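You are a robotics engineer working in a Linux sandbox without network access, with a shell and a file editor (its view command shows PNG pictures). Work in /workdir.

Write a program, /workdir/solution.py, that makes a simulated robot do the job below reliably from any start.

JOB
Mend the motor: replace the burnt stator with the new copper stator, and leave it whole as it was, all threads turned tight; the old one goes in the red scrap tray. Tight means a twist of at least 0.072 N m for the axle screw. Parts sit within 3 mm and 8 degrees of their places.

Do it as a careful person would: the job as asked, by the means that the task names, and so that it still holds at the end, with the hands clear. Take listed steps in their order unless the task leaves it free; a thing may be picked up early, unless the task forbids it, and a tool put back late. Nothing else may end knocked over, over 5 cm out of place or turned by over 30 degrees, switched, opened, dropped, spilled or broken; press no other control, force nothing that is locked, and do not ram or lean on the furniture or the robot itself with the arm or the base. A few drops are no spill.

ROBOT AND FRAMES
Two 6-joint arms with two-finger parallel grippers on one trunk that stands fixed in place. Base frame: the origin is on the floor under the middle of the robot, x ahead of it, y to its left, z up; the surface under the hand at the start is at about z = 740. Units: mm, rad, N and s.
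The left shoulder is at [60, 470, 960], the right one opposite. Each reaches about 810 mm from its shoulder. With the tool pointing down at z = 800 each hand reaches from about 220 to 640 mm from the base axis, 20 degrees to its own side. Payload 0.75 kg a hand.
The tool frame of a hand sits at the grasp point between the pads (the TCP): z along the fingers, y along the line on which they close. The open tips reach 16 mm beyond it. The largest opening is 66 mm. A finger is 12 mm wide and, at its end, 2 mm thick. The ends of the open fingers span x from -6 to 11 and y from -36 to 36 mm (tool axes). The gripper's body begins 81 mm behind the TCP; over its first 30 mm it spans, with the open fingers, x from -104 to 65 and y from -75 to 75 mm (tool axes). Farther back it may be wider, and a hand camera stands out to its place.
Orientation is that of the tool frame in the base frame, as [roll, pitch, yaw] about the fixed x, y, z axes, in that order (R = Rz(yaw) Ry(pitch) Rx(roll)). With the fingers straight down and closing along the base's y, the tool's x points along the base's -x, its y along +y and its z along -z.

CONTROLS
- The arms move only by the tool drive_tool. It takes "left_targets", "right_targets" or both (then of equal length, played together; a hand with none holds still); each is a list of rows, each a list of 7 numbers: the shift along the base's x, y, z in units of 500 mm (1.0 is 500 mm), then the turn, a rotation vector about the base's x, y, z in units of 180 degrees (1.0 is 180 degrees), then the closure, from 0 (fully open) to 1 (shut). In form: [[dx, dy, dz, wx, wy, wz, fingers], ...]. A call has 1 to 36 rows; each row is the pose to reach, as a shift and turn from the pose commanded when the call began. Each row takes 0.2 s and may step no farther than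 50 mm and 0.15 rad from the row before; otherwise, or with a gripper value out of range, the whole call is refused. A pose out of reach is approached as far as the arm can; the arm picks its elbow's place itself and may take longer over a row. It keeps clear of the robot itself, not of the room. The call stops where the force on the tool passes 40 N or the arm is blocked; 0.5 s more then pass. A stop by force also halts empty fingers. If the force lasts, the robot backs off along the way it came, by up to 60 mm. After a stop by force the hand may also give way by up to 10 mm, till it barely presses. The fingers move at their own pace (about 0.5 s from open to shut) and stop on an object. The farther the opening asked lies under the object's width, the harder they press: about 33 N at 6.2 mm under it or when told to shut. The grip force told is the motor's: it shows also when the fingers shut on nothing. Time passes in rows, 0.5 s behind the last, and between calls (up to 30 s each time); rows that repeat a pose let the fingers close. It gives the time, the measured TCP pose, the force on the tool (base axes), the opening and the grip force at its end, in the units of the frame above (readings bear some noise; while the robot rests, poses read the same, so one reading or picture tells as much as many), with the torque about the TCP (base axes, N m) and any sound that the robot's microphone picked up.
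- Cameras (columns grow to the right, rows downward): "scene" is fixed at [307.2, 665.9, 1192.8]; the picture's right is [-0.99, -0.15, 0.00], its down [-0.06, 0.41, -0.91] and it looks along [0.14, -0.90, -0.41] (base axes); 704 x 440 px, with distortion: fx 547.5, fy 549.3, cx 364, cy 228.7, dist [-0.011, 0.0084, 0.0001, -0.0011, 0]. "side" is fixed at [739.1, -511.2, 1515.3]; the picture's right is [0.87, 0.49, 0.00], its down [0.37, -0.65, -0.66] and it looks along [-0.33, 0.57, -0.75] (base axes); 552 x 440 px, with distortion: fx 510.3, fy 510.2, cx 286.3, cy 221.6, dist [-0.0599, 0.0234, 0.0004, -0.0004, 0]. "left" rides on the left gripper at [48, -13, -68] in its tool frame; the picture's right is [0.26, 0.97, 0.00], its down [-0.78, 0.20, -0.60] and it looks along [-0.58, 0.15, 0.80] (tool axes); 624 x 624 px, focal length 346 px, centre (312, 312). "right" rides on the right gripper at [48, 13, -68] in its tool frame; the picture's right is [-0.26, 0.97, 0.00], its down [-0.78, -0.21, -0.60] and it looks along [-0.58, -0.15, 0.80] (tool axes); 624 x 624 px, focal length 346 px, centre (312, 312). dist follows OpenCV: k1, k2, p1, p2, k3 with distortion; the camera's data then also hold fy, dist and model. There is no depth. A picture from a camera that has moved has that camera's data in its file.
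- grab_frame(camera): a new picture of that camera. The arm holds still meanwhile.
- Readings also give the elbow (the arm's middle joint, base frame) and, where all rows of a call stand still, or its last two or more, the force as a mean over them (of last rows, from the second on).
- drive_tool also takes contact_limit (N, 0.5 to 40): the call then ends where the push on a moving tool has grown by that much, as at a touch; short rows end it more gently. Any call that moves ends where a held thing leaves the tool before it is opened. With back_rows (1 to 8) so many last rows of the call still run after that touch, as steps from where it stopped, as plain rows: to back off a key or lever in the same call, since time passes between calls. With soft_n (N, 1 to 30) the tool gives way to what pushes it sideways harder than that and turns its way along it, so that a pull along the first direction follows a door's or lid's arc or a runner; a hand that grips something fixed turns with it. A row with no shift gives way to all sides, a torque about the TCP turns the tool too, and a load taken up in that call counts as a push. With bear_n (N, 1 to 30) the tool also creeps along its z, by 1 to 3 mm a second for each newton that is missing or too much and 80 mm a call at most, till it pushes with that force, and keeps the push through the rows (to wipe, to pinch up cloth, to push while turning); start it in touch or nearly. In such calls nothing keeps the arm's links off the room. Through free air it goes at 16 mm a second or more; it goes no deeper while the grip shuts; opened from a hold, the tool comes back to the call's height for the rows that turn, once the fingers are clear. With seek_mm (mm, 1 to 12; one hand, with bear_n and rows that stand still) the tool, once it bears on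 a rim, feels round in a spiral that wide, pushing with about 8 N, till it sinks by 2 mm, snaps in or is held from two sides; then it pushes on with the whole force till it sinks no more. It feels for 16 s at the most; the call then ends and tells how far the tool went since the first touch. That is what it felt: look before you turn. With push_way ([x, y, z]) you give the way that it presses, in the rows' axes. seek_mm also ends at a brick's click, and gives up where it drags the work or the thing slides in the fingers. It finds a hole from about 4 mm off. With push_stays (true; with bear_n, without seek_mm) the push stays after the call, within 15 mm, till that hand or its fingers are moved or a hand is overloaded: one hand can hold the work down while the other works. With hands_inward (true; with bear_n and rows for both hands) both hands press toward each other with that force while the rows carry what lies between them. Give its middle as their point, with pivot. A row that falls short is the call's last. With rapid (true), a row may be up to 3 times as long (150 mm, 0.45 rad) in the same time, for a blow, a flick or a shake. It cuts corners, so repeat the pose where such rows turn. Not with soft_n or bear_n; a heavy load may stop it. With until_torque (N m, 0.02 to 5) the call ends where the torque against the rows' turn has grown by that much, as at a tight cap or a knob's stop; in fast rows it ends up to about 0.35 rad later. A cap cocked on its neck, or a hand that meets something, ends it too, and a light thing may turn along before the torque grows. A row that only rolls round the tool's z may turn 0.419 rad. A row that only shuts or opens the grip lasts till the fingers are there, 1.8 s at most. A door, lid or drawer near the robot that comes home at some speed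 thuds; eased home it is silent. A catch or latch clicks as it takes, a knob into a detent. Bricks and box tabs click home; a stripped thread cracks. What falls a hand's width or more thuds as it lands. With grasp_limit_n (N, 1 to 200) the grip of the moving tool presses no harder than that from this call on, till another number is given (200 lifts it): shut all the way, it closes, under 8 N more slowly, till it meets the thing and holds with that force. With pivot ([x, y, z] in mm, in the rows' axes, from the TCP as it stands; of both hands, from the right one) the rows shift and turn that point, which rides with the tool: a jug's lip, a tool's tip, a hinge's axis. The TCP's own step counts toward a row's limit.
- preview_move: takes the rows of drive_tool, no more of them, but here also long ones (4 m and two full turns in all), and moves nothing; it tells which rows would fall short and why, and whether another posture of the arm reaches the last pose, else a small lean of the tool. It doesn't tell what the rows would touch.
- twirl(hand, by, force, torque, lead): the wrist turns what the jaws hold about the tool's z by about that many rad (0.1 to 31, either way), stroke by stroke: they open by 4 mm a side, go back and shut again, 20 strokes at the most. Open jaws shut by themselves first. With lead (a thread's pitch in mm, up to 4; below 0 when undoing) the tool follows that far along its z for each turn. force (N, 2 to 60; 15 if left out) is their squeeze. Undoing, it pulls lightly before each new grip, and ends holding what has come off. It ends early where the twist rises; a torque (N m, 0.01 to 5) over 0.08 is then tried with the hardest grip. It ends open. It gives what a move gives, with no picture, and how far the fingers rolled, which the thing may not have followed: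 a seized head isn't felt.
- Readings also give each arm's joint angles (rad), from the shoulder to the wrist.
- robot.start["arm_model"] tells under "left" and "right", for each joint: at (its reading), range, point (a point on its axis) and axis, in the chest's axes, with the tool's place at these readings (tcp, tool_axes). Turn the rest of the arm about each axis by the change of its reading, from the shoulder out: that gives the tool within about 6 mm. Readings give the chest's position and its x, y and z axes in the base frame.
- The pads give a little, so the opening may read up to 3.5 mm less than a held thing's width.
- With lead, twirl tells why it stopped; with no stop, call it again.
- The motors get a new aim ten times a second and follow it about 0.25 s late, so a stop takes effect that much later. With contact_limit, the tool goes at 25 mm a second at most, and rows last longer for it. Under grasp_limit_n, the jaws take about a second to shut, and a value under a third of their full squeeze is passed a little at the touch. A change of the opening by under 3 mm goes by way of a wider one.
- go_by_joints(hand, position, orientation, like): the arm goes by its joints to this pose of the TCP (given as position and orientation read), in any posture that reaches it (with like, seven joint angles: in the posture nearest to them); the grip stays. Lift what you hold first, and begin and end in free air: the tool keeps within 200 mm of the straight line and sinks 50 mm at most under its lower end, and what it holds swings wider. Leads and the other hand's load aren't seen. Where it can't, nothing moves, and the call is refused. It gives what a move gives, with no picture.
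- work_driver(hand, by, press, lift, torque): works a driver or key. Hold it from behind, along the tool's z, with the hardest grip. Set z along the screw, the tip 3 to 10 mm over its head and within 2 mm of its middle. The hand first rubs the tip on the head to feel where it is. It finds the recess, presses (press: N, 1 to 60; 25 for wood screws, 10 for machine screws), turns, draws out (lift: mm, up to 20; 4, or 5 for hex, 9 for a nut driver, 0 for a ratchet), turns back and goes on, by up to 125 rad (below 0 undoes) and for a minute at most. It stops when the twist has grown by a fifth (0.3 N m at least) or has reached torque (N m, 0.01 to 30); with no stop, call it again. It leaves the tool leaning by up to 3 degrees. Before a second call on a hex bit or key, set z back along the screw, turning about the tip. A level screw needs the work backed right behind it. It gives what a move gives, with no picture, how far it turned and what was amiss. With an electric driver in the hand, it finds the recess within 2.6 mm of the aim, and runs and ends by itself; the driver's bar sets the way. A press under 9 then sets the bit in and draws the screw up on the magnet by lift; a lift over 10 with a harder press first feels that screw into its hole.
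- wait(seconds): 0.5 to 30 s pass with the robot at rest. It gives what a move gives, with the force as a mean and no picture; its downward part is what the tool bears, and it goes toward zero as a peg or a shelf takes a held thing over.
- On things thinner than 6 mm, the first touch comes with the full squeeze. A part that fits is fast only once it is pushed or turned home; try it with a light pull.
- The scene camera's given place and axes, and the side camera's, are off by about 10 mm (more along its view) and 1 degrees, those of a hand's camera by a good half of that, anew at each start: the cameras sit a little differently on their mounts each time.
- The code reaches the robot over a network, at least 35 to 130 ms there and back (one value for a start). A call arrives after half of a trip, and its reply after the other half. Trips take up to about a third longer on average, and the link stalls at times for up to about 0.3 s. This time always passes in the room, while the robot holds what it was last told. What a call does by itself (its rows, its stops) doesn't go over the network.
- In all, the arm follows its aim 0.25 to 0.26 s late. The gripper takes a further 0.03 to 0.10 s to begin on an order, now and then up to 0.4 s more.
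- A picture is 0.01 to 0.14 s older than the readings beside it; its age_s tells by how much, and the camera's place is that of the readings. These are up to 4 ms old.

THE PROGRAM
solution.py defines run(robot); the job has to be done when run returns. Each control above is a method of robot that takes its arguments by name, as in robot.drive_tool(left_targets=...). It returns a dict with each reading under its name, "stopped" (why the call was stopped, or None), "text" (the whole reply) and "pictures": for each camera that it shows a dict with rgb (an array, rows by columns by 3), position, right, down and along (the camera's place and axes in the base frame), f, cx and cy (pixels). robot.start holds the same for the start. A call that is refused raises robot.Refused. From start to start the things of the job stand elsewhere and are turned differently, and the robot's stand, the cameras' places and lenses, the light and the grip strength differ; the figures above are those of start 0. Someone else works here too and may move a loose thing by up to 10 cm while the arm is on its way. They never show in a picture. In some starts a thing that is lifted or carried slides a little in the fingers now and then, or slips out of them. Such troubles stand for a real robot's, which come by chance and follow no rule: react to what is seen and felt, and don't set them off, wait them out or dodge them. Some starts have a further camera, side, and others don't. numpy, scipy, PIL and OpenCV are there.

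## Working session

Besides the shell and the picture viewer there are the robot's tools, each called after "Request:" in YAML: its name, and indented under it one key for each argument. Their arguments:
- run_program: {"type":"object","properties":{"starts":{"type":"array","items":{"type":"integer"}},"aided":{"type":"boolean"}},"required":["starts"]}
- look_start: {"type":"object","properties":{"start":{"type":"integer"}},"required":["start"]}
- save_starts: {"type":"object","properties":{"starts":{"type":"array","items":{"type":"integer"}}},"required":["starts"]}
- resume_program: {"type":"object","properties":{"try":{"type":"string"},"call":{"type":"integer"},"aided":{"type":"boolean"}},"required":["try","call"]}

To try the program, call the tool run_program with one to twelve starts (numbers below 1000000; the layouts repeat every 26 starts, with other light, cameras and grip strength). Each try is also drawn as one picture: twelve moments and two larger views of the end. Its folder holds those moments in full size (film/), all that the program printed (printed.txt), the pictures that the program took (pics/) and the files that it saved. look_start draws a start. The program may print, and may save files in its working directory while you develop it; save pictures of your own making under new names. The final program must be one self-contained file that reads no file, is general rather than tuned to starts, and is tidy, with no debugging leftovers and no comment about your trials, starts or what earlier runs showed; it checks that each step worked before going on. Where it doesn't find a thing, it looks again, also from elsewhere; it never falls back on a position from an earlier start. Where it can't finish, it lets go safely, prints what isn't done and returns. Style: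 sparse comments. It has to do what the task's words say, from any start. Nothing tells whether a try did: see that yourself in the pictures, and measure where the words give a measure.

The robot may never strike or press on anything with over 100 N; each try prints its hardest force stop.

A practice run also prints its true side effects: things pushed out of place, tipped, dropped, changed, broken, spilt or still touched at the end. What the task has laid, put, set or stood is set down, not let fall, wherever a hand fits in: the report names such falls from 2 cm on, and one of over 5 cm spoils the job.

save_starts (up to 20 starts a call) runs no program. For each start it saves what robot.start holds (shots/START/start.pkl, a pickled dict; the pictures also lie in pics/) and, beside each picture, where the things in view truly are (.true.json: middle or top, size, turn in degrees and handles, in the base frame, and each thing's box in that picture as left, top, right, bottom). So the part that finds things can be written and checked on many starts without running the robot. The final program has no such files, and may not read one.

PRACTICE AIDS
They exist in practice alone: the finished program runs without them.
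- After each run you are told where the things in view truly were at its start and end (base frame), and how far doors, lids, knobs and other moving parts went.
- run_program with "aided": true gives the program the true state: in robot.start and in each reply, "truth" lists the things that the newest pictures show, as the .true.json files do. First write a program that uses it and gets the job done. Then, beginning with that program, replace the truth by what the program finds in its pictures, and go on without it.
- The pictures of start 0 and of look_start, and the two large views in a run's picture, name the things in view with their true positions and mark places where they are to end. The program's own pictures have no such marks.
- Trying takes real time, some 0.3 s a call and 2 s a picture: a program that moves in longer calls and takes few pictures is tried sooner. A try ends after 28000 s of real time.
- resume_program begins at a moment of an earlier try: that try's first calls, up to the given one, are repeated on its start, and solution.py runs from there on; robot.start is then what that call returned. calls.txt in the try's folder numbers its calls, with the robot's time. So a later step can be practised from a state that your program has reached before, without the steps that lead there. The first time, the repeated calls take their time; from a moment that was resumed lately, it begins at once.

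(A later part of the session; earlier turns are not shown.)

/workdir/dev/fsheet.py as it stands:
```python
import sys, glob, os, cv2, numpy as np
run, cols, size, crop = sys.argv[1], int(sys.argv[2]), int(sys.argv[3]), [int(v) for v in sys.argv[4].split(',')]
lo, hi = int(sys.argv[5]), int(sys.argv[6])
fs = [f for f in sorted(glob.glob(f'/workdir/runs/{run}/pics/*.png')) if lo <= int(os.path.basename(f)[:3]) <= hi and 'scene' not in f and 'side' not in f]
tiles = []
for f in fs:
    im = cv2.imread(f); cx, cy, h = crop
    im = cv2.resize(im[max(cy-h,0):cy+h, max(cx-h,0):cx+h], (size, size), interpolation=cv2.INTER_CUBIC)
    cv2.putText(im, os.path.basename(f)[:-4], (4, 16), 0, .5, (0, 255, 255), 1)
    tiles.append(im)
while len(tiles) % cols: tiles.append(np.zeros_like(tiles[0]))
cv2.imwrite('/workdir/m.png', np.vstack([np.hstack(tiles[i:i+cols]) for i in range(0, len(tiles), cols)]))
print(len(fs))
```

View /workdir/m.png

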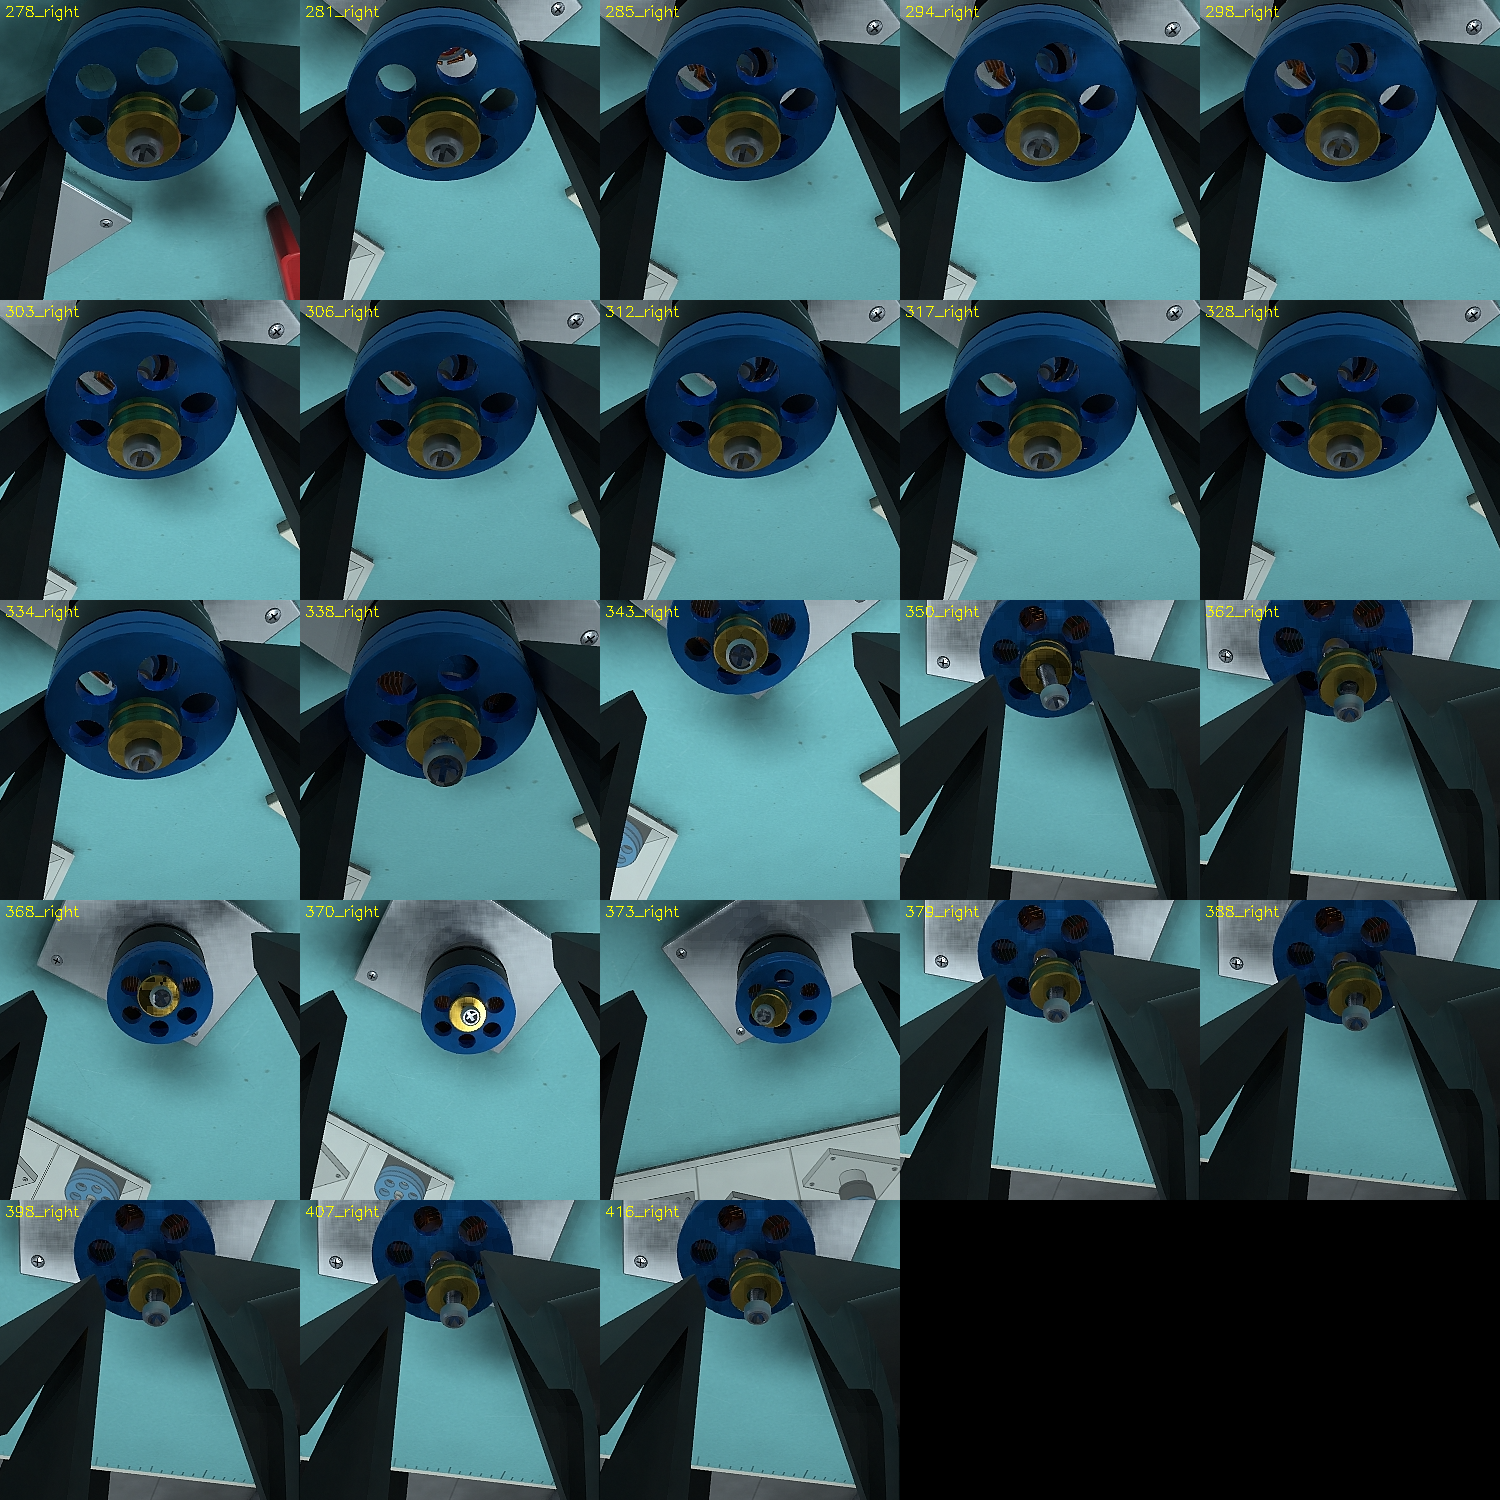

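```bash
cd /workdir; python3 dev/fsheet.py 062_start210 3 500 345,235,90 338 379; cat src/c_arm.py
```

```text
8


# Per joint, rad: half the play that friction leaves about the command, and the sag under the arm's weight.
PLAY = vec(2.5, 14, 6, 4, 5, 4) / 1000
SAG = vec(0, -22, -7, 0, 1, 0) / 1000
RUN_UP = vec(6, 12, 10, 12, 12, 12) / 1000
OPEN = 66.
ROLL = 2.9


class Stuck(Trouble):
    pass


class Lost(Trouble):
    def __init__(self, thing, how='is not where it was'):
        super().__init__(f'the {thing.name} {how}')
        self.thing = thing


class Arm:
    """One arm. Poses count from the top of the motor's plate, under the axle (the site), and are true ones:
    the readings are corrected by the joint offsets that the pictures reveal."""

    def __init__(self, robot, hand, state):
        self.robot, self.hand, self.state = robot, hand, state
        self.side = 1 if hand == 'left' else -1
        self.chain = Chain(robot.start['arm_model'][hand], np.array(robot.start['chest position']))
        self.site = np.eye(3), vec(0, 0, 750)
        self.offsets, self.sag, self.landings, self.heading = np.zeros(6), SAG, 0, np.zeros(6)
        self.aim, self.in_step, self.closure = self.q, False, 0.
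        self.load = self.held = None
        self.views = []
        picture = robot.start['pictures'][hand]
        given, (p, R) = Shot(picture), self.read_pose()
        self.given_mount = self.mount = R.T @ given.R, R.T @ (given.t - p)
        self.balance = white_balance(picture)
        self.mount_known = False
        self.measure_mount(picture)

    def reading(self, name):
        return self.state[f'{self.hand}_{name}']

    def read_pose(self):
        return np.array(self.reading('position'), float), Rotation.from_euler('xyz', self.reading('orientation')).as_matrix()

    def to_site(self, p, R=np.eye(3)):
        return (p - self.site[1]) @ self.site[0], self.site[0].T @ R

    def from_site(self, p, R):
        return p @ self.site[0].T + self.site[1], self.site[0] @ R

    def place(self, q):
        return self.to_site(*self.chain.forward(q + self.offsets)[:2])

    @property
    def q(self):
        return self.chain.inverse(*self.read_pose(), np.array(self.reading('joint angles'))[JOINTS])

    @property
    def pose(self):
        return self.place(self.q)

    @property
    def p(self):
        return self.pose[0]

    @property
    def R(self):
        return self.pose[1]

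    @property
    def width(self):
        return self.reading('gripper_width')

    def slack(self, p, R):
        return self.chain.slack(*self.from_site(p, R))

    def outward(self, p):
        """The yaw that looks from the shoulder toward p."""
        return azimuth(p - self.to_site(self.chain.shoulder)[0])

    def within_reach(self, p, R):
        """p, drawn toward the shoulder if it is too far off."""
        p, back = np.array(p, float), spin(self.outward(p))[:, 0] * 3
        for _ in range(200):
            if self.slack(p, R) > 5:
                break
            p -= back
        return p

    def leaned(self, p, R, slack):
        """R, with the tips swung outward as far as it takes to have this much slack."""
        angle = np.clip((slack - self.slack(p, R)) / self.chain.hand, 0, .15)
        return rot(-angle * spin(self.outward(p))[:, 1]) @ R

    def joints_for(self, p, R, near=None):
        return self.chain.inverse(*self.from_site(p, R), (self.q if near is None else near) + self.offsets) - self.offsets

    def posture(self, p, R):
        """Joint angles for a pose, with the wrist unwound."""
        outward = self.outward(p)
        return self.joints_for(p, R, vec(-self.side * outward, .3, 1.6, 0, 1.25, -self.side * wrap(outward - heading_of(R))))

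    def lose_step(self):
        self.aim, self.in_step = self.q + self.sag, False

    def note(self, reply):
        self.state.update({k: v for k, v in reply.items() if k.startswith(('left_', 'right_'))})
        return reply

    def jump(self, q):
        """Go by the joints, which also makes the commanded pose known exactly."""
        aim = q + self.sag
        p, R, _ = self.chain.forward(aim)
        try:
            reply = self.note(self.robot.go_by_joints(hand=self.hand, position=p.tolist(), like=np.insert(aim, 2, 0).tolist(),
                                                      orientation=Rotation.from_matrix(R).as_euler('xyz').tolist()))
        except self.robot.Refused:
            return
        self.aim, self.in_step = aim, True
        if reply['stopped']:
            self.lose_step()

    def play(self, aims, closures=None):
        """Send joint aims as rows of drive_tool; a step that is too long for a row is split."""
        closures = [self.closure] * len(aims) if closures is None else closures
        steps, last = [], self.aim
        for aim, closure in zip(aims, closures):
            (p0, R0, _), (p1, R1, _) = self.chain.forward(last), self.chain.forward(aim)
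            if self.in_step and np.abs(aim - last)[:5].max() < 1e-9:
                parts = int(abs(aim[5] - last[5]) / .415) + 1
            else:
                parts = int(max(norm(p1 - p0) / 44, norm(rotvec(R1 @ R0.T)) / .14, np.abs(aim - last).max() / .3)) + 1
            steps += [(last + (aim - last) * i / parts, closure) for i in range(1, parts + 1)]
            last = aim
        while steps:
            (p0, R0, _), rows = self.chain.forward(self.aim), []
            for aim, closure in steps[:36]:
                p, R, _ = self.chain.forward(aim)
                rows.append([*((p - p0) / 500).tolist(), *(rotvec(R @ R0.T) / np.pi).tolist(), float(closure)])
            try:
                reply = self.note(self.robot.drive_tool(**{self.hand + '_targets': rows}))
            except self.robot.Refused as refusal:
                self.lose_step()
                raise Trouble(f'a move was refused ({refusal})')
            self.aim, self.closure, steps = aim, closure, steps[36:]
            made = not reply['stopped'] and np.abs(self.q - aim).max() < .3
            if not made:
                self.lose_step()
                steps = []
            if self.load and self.width < self.load.width - 8:
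                self.load.fell = True
                raise Lost(self.let_go(), 'slipped out of the fingers')
        return made

    def follow(self, poses):
        qs = [self.q]
        for p, R in poses:
            qs.append(self.joints_for(p, R, qs[-1]))
        return qs

    def line(self, p, R, step):
        """Joint angles along the straight line to a pose, both ends included."""
        p0, R0 = self.pose
        turn = rotvec(R @ R0.T)
        count = int(max(norm(p - p0) / step, norm(turn) / .13)) + 1
        return self.follow((p0 + s * (p - p0), rot(s * turn) @ R0) for s in np.arange(1, count + 1) / count)

    def lead(self, qs):
        """Aims that take the joints through these angles in spite of sag and friction."""
        aims = []
        for before, q in zip(qs, qs[1:]):
            self.heading = np.where(np.abs(q - before) > 4e-4, np.sign(q - before), self.heading)
            aims.append(q + self.sag + self.heading * PLAY)
        return aims

    def learn(self, q):
        """The sag is a running mean of the misses since the arm came here."""
        self.landings += 1
        self.sag = self.sag + np.clip(q - self.q, -.025, .025) / min(self.landings + .7, 5)

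    def move(self, p, R, step=40.):
        return self.play(self.lead(self.line(p, R, step)))

    def land(self, p, R, side=.5, height=1., tries=6, rise=12 * UP, worst=30.):
        """Come down on a pose till it is met; friction repeats only when each joint arrives the same way."""
        goal = self.joints_for(p, R)
        back = self.joints_for(p + rise, R, goal) - goal
        back = np.where(np.abs(back) > .001, np.sign(back), 1) * np.maximum(np.abs(back), RUN_UP)
        for _ in range(tries):
            free = self.play(self.lead(self.line(p + rise, R, 25)[:-1] + [goal + back * s for s in (1, 1, .6, .25, 0)]))
            miss = self.p - p
            if not free or miss[2] > worst:
                return False
            self.learn(goal)
            if norm(miss[:2]) < side and abs(miss[2]) < height:
                break
        return norm(miss[:2]) < 2 * side and abs(miss[2]) < 2 * height

    def grip(self, width):
        return self.play([self.aim], [float(np.clip(1 - width / OPEN, 0, 1))])

    def roll(self, angle):
        return self.play([np.r_[self.aim[:5], angle]])

    def twist(self, angle):
        """Roll the wrist with no push left in the other joints."""
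        self.heading, easy = np.zeros(6), (self.q + self.sag)[:5]
        return self.play([np.r_[easy, self.aim[5]], np.r_[easy, angle]])

    def relax(self):
        """Take off whatever push the command still holds."""
        self.heading = np.zeros(6)
        self.play([self.q + self.sag])

    def lower(self, p, R):
        """Go straight down toward p for as long as the tool makes way; tells whether it got there."""
        height = self.p[2] - p[2]
        while True:
            self.move(p + max(height - 9, -6) * UP, R, step=2.5)
            before, height = height, self.p[2] - p[2]
            if height < 1.8 or before - height < 1.5 or norm((self.p - p)[:2]) > 3.5:
                return height < 1.8

    def hold(self, part):
        p, R = self.pose
        self.load, self.held, part.fell = part, (R.T @ part.R, (part.t - p) @ R), False

    def carry_along(self):
        p, R = self.pose
        self.load.R, self.load.t = R @ self.held[0], p + R @ self.held[1]

    def let_go(self):
        self.carry_along()
        part, self.load = self.load, None
        return part

    def measure_mount(self, picture):
        R, t, share = find_mount(picture, *self.given_mount, self.width)
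        if share > .85:
            self.mount, self.mount_known = (R, t), True

    def look(self):
        picture = self.robot.grab_frame(camera=self.hand)['pictures'][self.hand]
        if not self.mount_known and self.width > OPEN - 3:
            self.measure_mount(picture)
        shot = Shot(picture, balance=self.balance)
        shot.q = self.q
        self.place_camera(shot)
        cover_fingers(shot, *self.pose, self.width)
        return shot

    def place_camera(self, shot):
        p, R = self.place(shot.q)
        shot.R, shot.t = R @ self.mount[0], p + R @ self.mount[1]

    def shift_site(self, by):
        self.site = self.site[0], self.site[1] + self.site[0] @ by

    def calibrate(self, shot, fit):
        """Work out the joint offsets and the site anew, with one more view of the motor."""
        p, R = self.place(shot.q)
        noise = np.diag(vec(.4, .4, .5, .002, .002, .003) ** 2)
        weight = np.linalg.inv(np.linalg.inv(fit.information + np.diag(vec(1, 1, 1, 100, 100, 100) * 1e-3)) + noise)
        axes = np.kron(np.eye(2), self.site[0])
        self.views.append((shot.q, R.T @ fit.R, R.T @ (fit.t - p), axes @ weight @ axes.T))
        for _ in range(3):
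            H = np.diag(np.r_[[1 / .04 ** 2] * 6, 1e-6, 1e-6, 1 / 3 ** 2, 1e-3])
            b = H @ np.r_[self.offsets, 0, 0, self.site[1][2] - 750, 0]
            for q, R_seen, t_seen, weight in self.views:
                p, R, J = self.chain.forward(q + self.offsets)
                e = np.r_[p + R @ t_seen - self.site[1], rotvec(R @ R_seen @ self.site[0].T)]
                A = np.c_[J, -np.eye(6)[:, [0, 1, 2, 5]]]
                A[:3, :6] += np.cross(J[3:].T, R @ t_seen).T
                H, b = H + A.T @ weight @ A, b + A.T @ weight @ e
            x = -np.linalg.solve(H, b)
            self.offsets = self.offsets + x[:6]
            self.site = spin(x[9]) @ self.site[0], self.site[1] + x[6:9]
```

View /workdir/m.png

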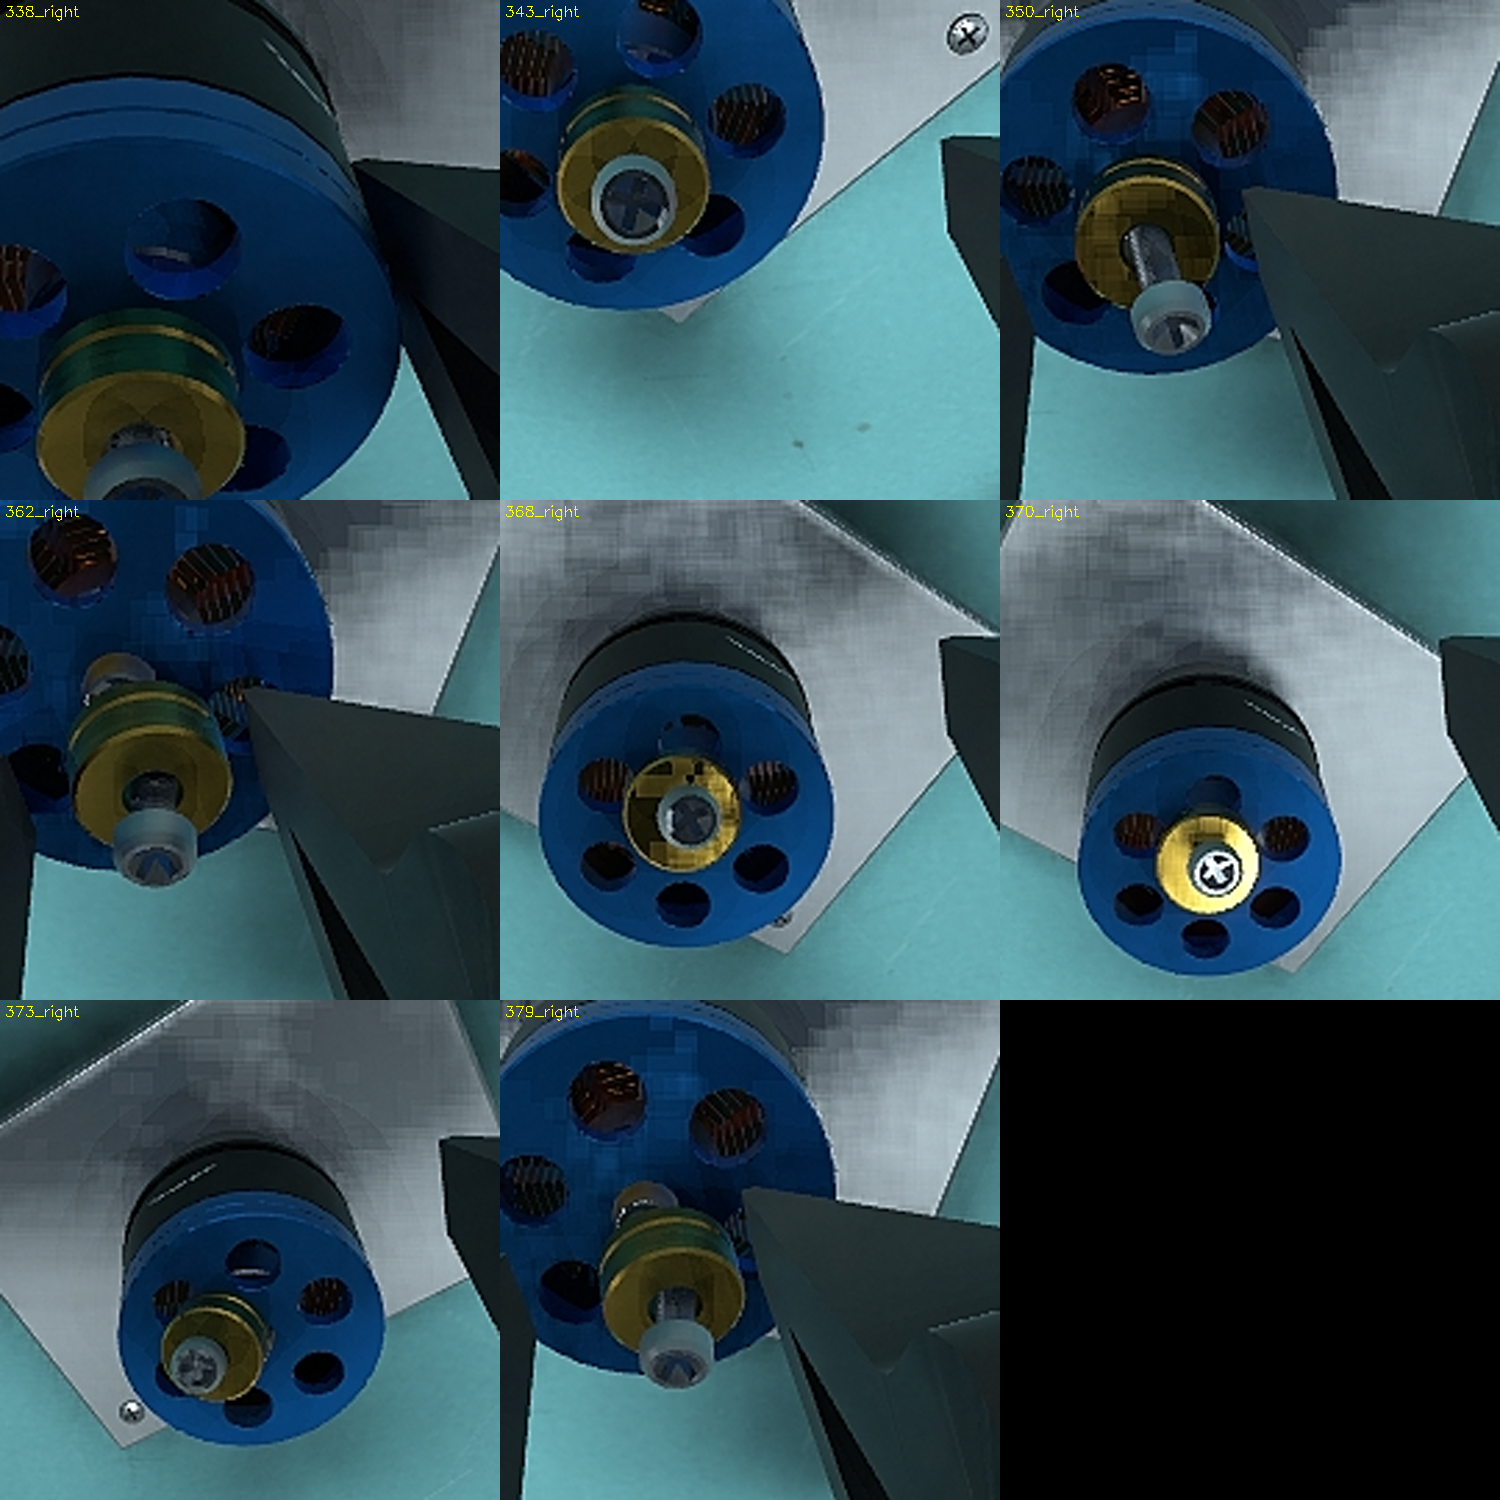

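```bash
cd /workdir; cat dbg.py 2>/dev/null || cat src/dbg.py; cat b.sh; cat dev/ld.py; cat src/e_bench.py; cat src/main.py main.py 2>/dev/null
```

```text
import resource, pickle, builtins, time, os, sys, types, traceback
np.set_printoptions(precision=2, suppress=True, linewidth=220)
LOG = []
_G = globals()
_f = open('out.txt', 'w')
def print(*a, **k):
    builtins.print(*a, **k, file=_f, flush=True)
NAMES = {'washer': 'brass cup washer', 'rotor bell': 'rotor bell', 'bearing': 'ball bearing', 'copper stator': 'copper stator', 'burnt stator': 'burnt stator', 'scrap tray': 'red scrap tray'}
class Spy:
    def __init__(s, robot):
        global SPY
        SPY = s; s.r = robot; s.start = robot.start; s.Refused = robot.Refused; s.known = {}; s.n = 0; s.t = 0; s.motor = None; s.take(robot.start)
    def take(s, r):
        s.t = r.get('t', s.t)
        for t in r.get('truth') or []:
            if 'centre' in t: s.known[t['name']] = dict(t, n=s.n)
        if s.motor is None and 'rotor bell' in s.known: s.motor = np.array(s.known['rotor bell']['centre']) * [1, 1, 0] + [0, 0, 750]
    def __getattr__(s, name):
        f = getattr(s.r, name)
        def g(**k):
            s.n += 1
            if s.n > MAX_CALLS: raise RuntimeError('too many calls')
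            try: r = f(**k)
            except s.Refused as e:
                print('  #%d %s REFUSED' % (s.n, name), e); raise
            s.take(r)
            extra = [l for l in r['text'].split('\n') if not l.startswith(('left_', 'right_', 'chest', 't:', 'taken', 'right joints', 'left joints', 'stopped in'))]
            if extra or r['stopped']: print('  #%d %.0fs %s' % (s.n, s.t, name), {a: b for a, b in k.items() if 'targets' not in a and name != 'go_by_joints'}, r['stopped'], extra)
            return r
        return g
    def true(s, name):
        t = s.known.get(NAMES.get(name, name))
        return '' if not t else 'TRUE %s y%d t%d (%d)' % (np.array(t['centre']) - s.motor, t['yaw'], t['tilt'], s.n - t['n'])
TAG = ['']
def wrapm(cls, name, after=None, before=None):
    f = getattr(cls, name)
    def g(self, *a, **k):
        n = SPY.n
        if before: before(self, *a, **k)
        r = f(self, *a, **k)
        if after: after(self, r, SPY.n - n, *a, **k)
        return r
    setattr(cls, name, g)
def _lk(self, s, n):
    s.log = dict(n=SPY.n, hand=self.hand, tag=TAG[0], R=s.R, t=s.t, q=s.q, w=self.width, pose=self.pose, site=self.site, balance=self.balance, held=self.load and self.held, load=self.load and self.load.name,
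        truth={k: (v['centre'], v['yaw'], v['tilt']) for k, v in SPY.known.items()}, motor=SPY.motor, mount=self.mount, offsets=self.offsets, time=SPY.t, fits=[]); LOG.append(s.log)
wrapm(Arm, 'look', _lk)
wrapm(Arm, 'place_camera', lambda self, r, n, s: hasattr(s, 'log') and s.log.update(R=s.R, t=s.t, pose=self.place(s.q), site=self.site))
wrapm(Arm, 'land', lambda self, r, n, p, R, *a, **k: print('      land', r, n, 'at', p, 'miss', self.p - p, np.degrees(rotvec(self.R @ R.T)).round(1), 'sag', (self.sag * 1000).round(0)))
wrapm(Arm, 'calibrate', lambda self, r, n, s, f: print('    cal', self.hand, '%.2f' % f.share, f.count, f.t, 'site', self.site[1], np.degrees(self.offsets)))
wrapm(Arm, 'shift_site', lambda self, r, n, by: print('      shift', by))
def _fit(self, f, n, shot, R, t, *a, **k):
    if f and hasattr(shot, 'log'):
        P = self.outline((shot.t - f.t) @ f.R)[0]; shot.log['marks'] = np.vstack([shot.log.get('marks', np.zeros((0, 2))), shot.project(P @ f.R.T + f.t)]); shot.log['fits'].append((self.name, f.R, f.t))
    if TAG[0] != 'survey': print('      #%d fit' % SPY.n, self.name, *(('m%.2f s%.2f n%d' % (f.match, f.share, f.count), f.t, 'd', f.t - t, np.degrees(between(UP, f.R[:, 2]))[:2].round(1), 'y%.1f' % np.degrees(azimuth(f.R[:, 0]))) if f else ('NONE', t)), SPY.true(self.name))
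wrapm(Thing, 'fit', _fit)
wrapm(Hands, 'travel', lambda self, r, n, arm, p, R: print('    #%d travel' % SPY.n, arm.hand, n, p.round(0), 'yaw %.0f lean %.0f' % (np.degrees(heading_of(R)), np.degrees(tilt(R))), 'miss', (arm.p - p).round(0)))
wrapm(Hands, 'best_grasp', lambda self, r, n, arm, part: print('    grasp', arm.hand, part.name, np.array(r)))
wrapm(Hands, 'best_set_down', lambda self, r, n, arm, *a: print('    spot', arm.hand, '%.2f' % r[0], r[1]))
wrapm(Hands, 'lift', lambda self, r, n, arm, m: print('    lifted', arm.p, 'w', arm.width, 'held', arm.held[1]), lambda self, arm, m: print('    #%d gripped' % SPY.n, arm.p, 'w', arm.width))
wrapm(Hands, 'measure_load', lambda self, r, n, arm, s: print('      held', arm.held[1], np.degrees(between(-UP, arm.held[0][:, 2]))[:2].round(1), 'w', arm.width))
wrapm(Hands, 'release', None, lambda self, arm: (arm.carry_along(), print('    #%d release at' % SPY.n, arm.load.t, 'F', arm.reading('contact_force'))))
wrapm(Hands, 'hunt', None, lambda self, t: print('  HUNT', t.name, t.t))
wrapm(Job, 'over_screw', lambda self, r, n, roll: print('    #%d screw %.2f' % (SPY.n, self.screw.t[2] - SCREW if r else 99), SPY.true('axle screw'), SPY.true('brass cup washer')))
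wrapm(Job, 'pinch', lambda self, r, n: print('    pinch', r, n, 'w', self.right.width, self.right.p, self.right.reading('contact_force'), 'grip', self.right.reading('finger_force'), SPY.true('rotor bell')))
wrapm(Arm, 'twist', lambda self, r, n, a: print('    twist', r, '%.2f of %.2f' % (self.q[5], a), self.p, 'w', self.width, 'F', self.reading('contact_force'), 'T', self.reading('torque')))
wrapm(Arm, 'lower', lambda self, r, n, p, R: print('    lower', r, n, self.p - p, 'F', self.reading('contact_force')))
TRACE = []
_play = Arm.play
def _pl(self, aims, *a, **k):
    a0, q0, n, step = self.aim, self.q, SPY.n, self.in_step
    try: return _play(self, aims, *a, **k)
    finally: TRACE.append(dict(n=SPY.n, hand=self.hand, a0=a0, q0=q0, aims=np.array(aims), a1=self.aim, q=self.q, raw=np.array(self.reading('joint angles'))[JOINTS], load=self.load and self.load.name, by=sys._getframe(1).f_code.co_name, sag=self.sag, step=step, F=self.reading('contact_force'), w=self.width, p=self.p))
Arm.play = _pl
_likeness = likeness
def likeness(a, b):
    r = _likeness(a, b); print('    likeness %.3f' % r); return r
def _reg():
    m = types.ModuleType(_G['__name__']); m.__dict__.update(_G); sys.modules[_G['__name__']] = m
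def save(job, i):
    _reg(); job.right.robot = job.left.robot = None
    pickle.dump((SPY.n, SPY.motor, SPY.known, job), open('state_%s.pkl' % i, 'wb')); job.right.robot = job.left.robot = SPY
def load(path):
    _reg(); SPY.n, SPY.motor, SPY.known, job = pickle.load(open(path, 'rb')); job.right.robot = job.left.robot = SPY
    job.__dict__.setdefault('washer', Washer())
    return job
RESUME = None
TROUBLES = [0]
_recover = Job.recover
def _rec(self):
    TROUBLES[0] += 1
    if TROUBLES[0] > MAX_TROUBLES: raise RuntimeError('too many troubles')
    _recover(self)
Job.recover = _rec
MAX_TROUBLES = 6
MAX_CALLS = 650
STOP = 99
def run(robot):
    robot = Spy(robot); t0 = time.time()
    try:
        global RESUME
        if isinstance(RESUME, list):
            RESUME = min(RESUME, key=lambda r: (lambda j: norm(np.array(j.right.state['right_position']) - robot.start['right_position']) + norm(np.array(j.right.state['left_position']) - robot.start['left_position']))(load('/workdir/runs/%s/state_%d.pkl' % r))); print('resumed', RESUME)
        job, first = (load('/workdir/runs/%s/state_%d.pkl' % RESUME), RESUME[1]) if RESUME else (Job(robot), 0)
        for i, (name, *step) in enumerate(job.steps() + [('withdraw', job.withdraw)]):
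            if i < first or STOP <= i: continue
            save(job, i); TAG[0] = step[0].__name__ + (' ' + step[1].name if step[1:] else '')
            print('STEP %d %s: call %d, %.0f s, real %.0f s' % (i, name, SPY.n, SPY.t, time.time() - t0))
            job.attempt(*step)
            if i == 0: print('   things', job.tray.t, job.copper.t, 'driver', job.bench.driver, 'heading', np.degrees(job.heading), 'lean %.2f' % job.lean, job.right.mount_known, job.left.mount_known)
        print('DONE call %d, %.0f s, real %.0f s, cpu %.0f s, %.0f MB' % (SPY.n, SPY.t, time.time() - t0, time.process_time(), resource.getrusage(0).ru_maxrss / 1024))
    except Exception: print(traceback.format_exc())
    finally: pickle.dump(LOG, open('log.pkl', 'wb')); pickle.dump(TRACE, open('trace.pkl', 'wb'))
#!/bin/bash
# b.sh [python lines appended to the debug build]; b.sh final -> the plain program
cd /workdir
if [ "$1" = final ]; then cat src/*.py main.py > solution.py; else cat src/*.py dbg.py > solution.py; [ -f "$1" ] && cat "$1" >> solution.py || echo "$1" >> solution.py; fi
python3 -m py_compile solution.py
exec(open('/workdir/dev/common.py').read())
import types
def state(run,i):
    m=types.ModuleType('<run_path>'); m.__dict__.update(globals()); sys.modules['<run_path>']=m
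    return pickle.load(open(rundir(run)+'/state_%d.pkl'%i,'rb'))[3]


def hand_points(arm, width):
    """Points on the hand and on what it holds, in tool axes, and the room that each should keep."""
    near = [[x, side * (width / 2 + y), TIP - d] for d in (0, 6, 13, 22, 32, 44, 58, 72, 86)
            for x in (-1.6 - .36 * d, 3, 8.1 + .2 * d) for y in (0, 2 + .44 * d) for side in (-1, 1)]
    if arm.load:
        near += list(arm.load.body() @ arm.held[0].T + arm.held[1])
    far = np.vstack([grid((18, 27, 0), 9) + [52, -13 * arm.side, -58], grid((85, 75, 0), 15) + [-24, 0, -81],
                     grid((0, 75, 0), 15) + [65, 0, -81], grid((0, 75, 0), 15) + [-135, 0, -111], ring(60, -200, 12)[0]])
    return np.vstack([near, far]), np.r_[np.zeros(len(near)), np.full(len(far), 8.)]


class Bench:
    """What stands on the table. Ground that never showed the table's colour counts as taken."""
    CELL, HALF = 4., (440, 640, 0)

    def __init__(self, parts, tray):
        self.parts, self.tray, self.driver = parts, tray, None
        self.cells = (grid(self.HALF, self.CELL) + [0, 0, TABLE]).reshape(int(2 * self.HALF[0] / self.CELL) + 1, -1, 3)
        self.free = np.zeros(self.cells.shape[:2], bool)
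        self.ground = self.inside = self.room = None

    def add(self, shot):
        p = shot.project(self.cells)
        table = cv2.erode(shot.coloured('table'), disc(2))
        self.free |= (sample(table, p) > .9) & shot.sees(p) & (unit(self.cells - shot.t)[..., 2] < -.4)
        cap = spot_driver(shot)
        self.driver = self.driver if cap is None else cap
        self.redraw()

    def redraw(self):
        """Small patches of taken ground are low things, like the driver's holder; large ones rise, like the leaflet."""
        holder = self.from_driver(self.cells) < 86
        known = holder | (np.min([self.beside(self.cells, solid) for solid in self.solids()], 0) < 8)
        taken = (~self.free & ~known).astype(np.uint8)
        large = cv2.morphologyEx(taken, cv2.MORPH_OPEN, disc(int(70 / self.CELL)))
        self.inside = self.CELL * cv2.distanceTransform(large, cv2.DIST_L2, 5)
        rows = np.arange(len(large))[:, None]
        edge = np.maximum.accumulate(np.where(large, -1, rows))
        depth = cv2.dilate(self.CELL * (rows - edge) * (edge >= 0), np.ones((1, 31))) * large
        low = 8 * taken + 17 * (holder & ~self.free)
        self.ground = TABLE + np.clip(1.4 * cv2.dilate(np.maximum(self.inside, depth), np.ones((1, 7))), low, 265)
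        self.room = self.CELL * cv2.distanceTransform(self.free.astype(np.uint8), cv2.DIST_L2, 5)

    def from_driver(self, P):
        return np.linalg.norm(P[..., :2] - (np.inf if self.driver is None else self.driver[:2]), axis=-1)

    def rule_out(self, place, radius):
        self.free &= np.linalg.norm(self.cells[..., :2] - place[:2], axis=-1) > radius
        self.redraw()

    def cell(self, P):
        i = np.rint((P[..., :2] + self.HALF[:2]) / self.CELL).astype(int)
        return tuple(np.clip(i[..., k], 0, self.free.shape[k] - 1) for k in (0, 1))

    def on_table(self, place):
        return self.inside[self.cell(place)] < 11

    def solids(self, skip=()):
        """Upright prisms with rounded corners: middle, axes, half sizes, corner radius and top."""
        axle, square = np.zeros(3), np.eye(3)
        solids = [(axle, square, np.add(PLATE, 1), 0, 0), (axle, square, 0, *FLANGE), (axle, square, 0, 7, AXLE)]
        if self.driver is not None:
            solids += [(self.driver, square, 0, 34, 46), (self.driver, square, 0, 17, DRIVER)]
        if self.tray.t is not None:
            (a, b), R, t = self.tray.half, self.tray.R, self.tray.t
            solids.append((t, R, (a, b), 0, self.tray.floor))
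            solids += [(t + side * R @ wall, R, half, 1.5, TABLE + self.tray.height) for side in (-1, 1)
                       for wall, half in ((vec(a - 1.5, 0, 0), (0, b)), (vec(0, b - 1.5, 0), (a, 0)))]
        for part in self.parts:
            if part.t is not None and part not in skip:
                solids.append((part.t, square, 0, part.radius, part.t[2] + part.radius * np.sin(tilt(part.R))))
                if isinstance(part, Bell):
                    solids.append((part.t, square, 0, 9, part.t[2] + 18))
        return solids

    @staticmethod
    def beside(P, solid):
        middle, R, half, radius, _ = solid
        return np.linalg.norm(np.maximum(np.abs((P[..., :2] - middle[:2]) @ R[:2, :2]) - half, 0), axis=-1) - radius

    def floor(self, place):
        return max([TABLE] + [solid[4] for solid in self.solids(self.parts) if self.beside(place, solid) < 0])

    def gap(self, P, skip=()):
        gap = (P[..., 2] - self.ground[self.cell(P)]) * np.where(self.inside[self.cell(P)] > 6, .6, 1)
        for solid in self.solids(skip):
            side, over = self.beside(P, solid) - 2, P[..., 2] - solid[4]
            gap = np.minimum(gap, np.where((side > 0) & (over > 0), np.hypot(side, over), np.maximum(side, over)))
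        return gap

    def clearance(self, arm, p, R, width, skip=()):
        """The least room that the hand has at each of these poses."""
        points, room = hand_points(arm, width)
        return (self.gap(p[..., None, :] + points @ np.swapaxes(R, -1, -2), (*skip, arm.load)) - room).min(-1)

    def spots(self, part):
        """Places on the bare table for a part, with the room around it at each."""
        places = self.cells[::3, ::3]
        rooms = [self.beside(places, solid) for solid in self.solids((part,))]
        room = np.min(rooms + [self.room[::3, ::3] + 4, self.from_driver(places) - 85], 0) - part.radius
        return places[room > 10], room[room > 10]


def run(robot):
    job = Job(robot)
    steps = job.steps()
    try:
        while steps:
            job.attempt(*steps[0][1:])
            steps.pop(0)
    except Exception as trouble:
        print(f'Gave up: {trouble}. Not done: ' + '; '.join(step[0] for step in steps) + '.')
    try:
        job.attempt(job.withdraw)
    except Exception as trouble:
        print(f'The hands are not clear: {trouble}.')
```

```bash
cd /workdir; ls runs | awk -F_ '{print $1}' | uniq -c | tail -30 | tr '\n' ' '; echo; tail -60 runs/061_start18*/out.txt | cut -c1-200 | head -90
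```

```text
      1 033       1 034       1 035       1 036       4 037       4 038       1 039      12 040       8 041       8 042       1 043       8 044       8 045       1 046       1 047       1 048       4 049       8 050       8 051       8 052       4 053       4 054       8 055       8 056       1 057       6 058       4 059       4 060       8 061       8 062 
    pinch True 2 w 7.7 [-0.42 -0.43 84.59] [3.1, 5.1, 6.7] grip 33.2 TRUE [ 1.  0. 42.] y-90 t0 (0)
    twist True 2.59 of 2.60 [ 0.08 -0.74 84.29] w 7.7 F [3.2, 1.7, -2.4] T [-0.07, -0.04, 0.04]
      shift [ 0.09  0.08 -0.  ]
      #268 fit screw m0.90 s0.75 n24 [-0.11 -0.33 73.33] d [-0.11 -0.33 -1.97] [-0.1 -0. ] y0.0 
    #268 screw 2.03 TRUE [ 0.  0. 63.] y-178 t0 (0) TRUE [ 1.  0. 62.] y-90 t0 (0)
    likeness 0.308
      land True 2 at [-1.45 -1.   85.42] miss [0.76 0.6  0.49] [ 0.4 -0.1 -0.1] sag [ -1. -19.  -7.   1.   2.  -1.]
    pinch True 3 w 7.7 [-0.81 -0.63 85.17] [-0.4, 0.7, 5.2] grip 33.6 TRUE [ 1.  0. 42.] y-90 t0 (0)
    twist True 2.59 of 2.60 [-0.32 -0.95 84.76] w 7.6 F [1.5, 1.3, -3.6] T [0.01, -0.18, 0.02]
      shift [-0.21 -0.28 -0.  ]
      #275 fit screw m0.91 s0.88 n28 [-0.18 -0.28 72.12] d [-0.18 -0.28 -3.18] [-0. -0.] y0.0 
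    #275 screw 0.82 TRUE [ 0.  0. 63.] y-128 t0 (0) TRUE [ 1.  0. 62.] y-90 t0 (0)
    likeness 0.233
    pinch True 1 w 7.7 [-0.81 -0.45 85.07] [-1.8, -2.0, 0.4] grip 32.8 TRUE [ 1.  0. 42.] y-90 t0 (0)
    twist True 2.58 of 2.60 [-0.21 -0.86 84.67] w 7.6 F [1.4, 0.9, 0.3] T [0.05, -0.22, 0.08]
      shift [ 0.24  0.09 -0.  ]
      #280 fit screw m0.96 s0.84 n27 [ 0.1  -0.14 72.34] d [ 0.1  -0.14 -2.96] [0. 0.] y0.0 
    #280 screw 1.04 TRUE [ 0.  0. 62.] y-83 t0 (0) TRUE [ 1.  0. 62.] y-90 t0 (0)
    likeness 0.185
    pinch True 1 w 7.3 [-1.37 -0.55 85.26] [0.2, 0.7, 0.2] grip 33.2 TRUE [ 1.  0. 42.] y-90 t0 (0)
    twist True 2.59 of 2.60 [-0.26 -1.06 84.85] w 7.5 F [-0.1, 0.2, 0.5] T [0.03, -0.04, 0.03]
      shift [-0.06  0.   -0.  ]
      #285 fit screw m0.98 s0.88 n28 [-0.36 -0.41 70.74] d [-0.36 -0.41 -4.56] [-0.  -0.1] y0.0 
    #285 screw -0.56 TRUE [ 0.  0. 61.] y-40 t0 (0) TRUE [ 1.  0. 62.] y-90 t0 (0)
    likeness 0.235
    pinch True 1 w 7.3 [-1.61 -0.84 85.36] [-3.6, -1.8, -0.2] grip 33.0 TRUE [ 1.  0. 42.] y-90 t0 (0)
    twist True 2.59 of 2.60 [-0.   -0.94 86.17] w 7.4 F [0.3, -0.1, -0.2] T [0.16, -0.15, -0.01]
      shift [ 0.1 -0.1 -0. ]
      #290 fit screw m0.97 s0.97 n31 [-0.41 -0.35 70.02] d [-0.41 -0.35 -5.28] [-0.  -0.1] y0.0 
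    #290 screw -1.28 TRUE [ 0.  0. 61.] y34 t0 (0) TRUE [ 1.  0. 62.] y-90 t0 (0)
    likeness 0.461
      land True 1 at [-1.75 -1.03 85.1 ] miss [ 0.35 -0.28  0.89] [ 0.1 -0.1 -0.1] sag [ -1. -19.  -8.   1.   2.  -1.]
    pinch True 2 w 7.4 [-2.18 -1.11 85.6 ] [-1.0, 0.0, 4.5] grip 32.9 TRUE [ 1.  0. 42.] y-90 t0 (0)
    twist True -0.55 of -0.54 [-0.26 -1.03 86.3 ] w 7.1 F [3.9, 2.8, -0.8] T [0.03, -0.18, 0.05]
      shift [ 0.07 -0.05 -0.  ]
      #296 fit screw m0.96 s0.97 n31 [-0.4  -0.43 69.96] d [-0.4  -0.43 -5.34] [-0. -0.] y0.0 
    #296 screw -1.34 TRUE [ 0.  0. 61.] y29 t0 (0) TRUE [ 1.  0. 62.] y-90 t0 (0)
    likeness 0.848
      land True 4 at [-1.74 -1.11 85.1 ] miss [ 0.68  0.02 -0.32] [ 0.  -0.2  0.1] sag [ -1. -19.  -7.   2.   4.  -1.]
    pinch True 5 w 7.3 [-1.55 -0.79 84.08] [-0.2, 1.6, 4.8] grip 33.3 TRUE [ 1.  0. 42.] y-90 t0 (0)
    twist True -0.56 of -0.54 [ 0.    0.48 84.88] w 7.3 F [0.2, 0.4, -5.2] T [0.18, -0.27, 0.05]
      shift [-0.24  0.1  -0.  ]
      #305 fit screw m0.98 s0.78 n25 [-0.19 -0.2  70.54] d [-0.19 -0.2  -4.76] [ 0. -0.] y-0.0 
    #305 screw -0.76 TRUE [ 0.  0. 61.] y17 t0 (0) TRUE [ 1.  0. 62.] y-90 t0 (0)
    likeness 0.624
    pinch True 1 w 7.4 [-1.32 -0.58 84.99] [1.5, 1.9, -0.3] grip 32.8 TRUE [ 1.  0. 42.] y-90 t0 (0)
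    twist True -0.56 of -0.54 [-0.1  -1.08 85.29] w 7.6 F [-2.0, -2.5, 0.5] T [0.18, -0.15, 0.05]
      shift [ 0.06 -0.19 -0.  ]
      #310 fit screw m0.97 s0.78 n25 [-0.35 -0.2  70.17] d [-0.35 -0.2  -5.13] [-0. -0.] y0.0 
    #310 screw -1.13 TRUE [ 0.  0. 61.] y16 t0 (0) TRUE [ 1.  0. 62.] y-90 t0 (0)
    likeness 0.933
    pinch True 1 w 7.5 [-1.27 -0.48 85.41] [-1.1, -1.4, 0.5] grip 33.2 TRUE [ 1.  0. 42.] y-90 t0 (0)
    twist True -0.55 of -0.54 [-0.17 -0.79 85.69] w 7.6 F [-0.4, -2.1, 0.8] T [0.16, -0.14, 0.01]
      shift [-0.13  0.3  -0.  ]
      #315 fit screw m0.97 s0.78 n25 [-0.4  -0.37 70.13] d [-0.4  -0.37 -5.17] [-0.1 -0. ] y0.0 
    #315 screw -1.17 TRUE [ 0.  0. 61.] y16 t0 (0) TRUE [ 1.  0. 62.] y-90 t0 (0)
    likeness 0.900
STEP 10 withdraw: call 315, 490 s, real 805 s
    #319 travel right 1 [-113. -255.  271.] yaw -1 lean 0 miss [-3.  1.  5.]
DONE call 319, 500 s, real 813 s, cpu 84 s, 219 MB
```

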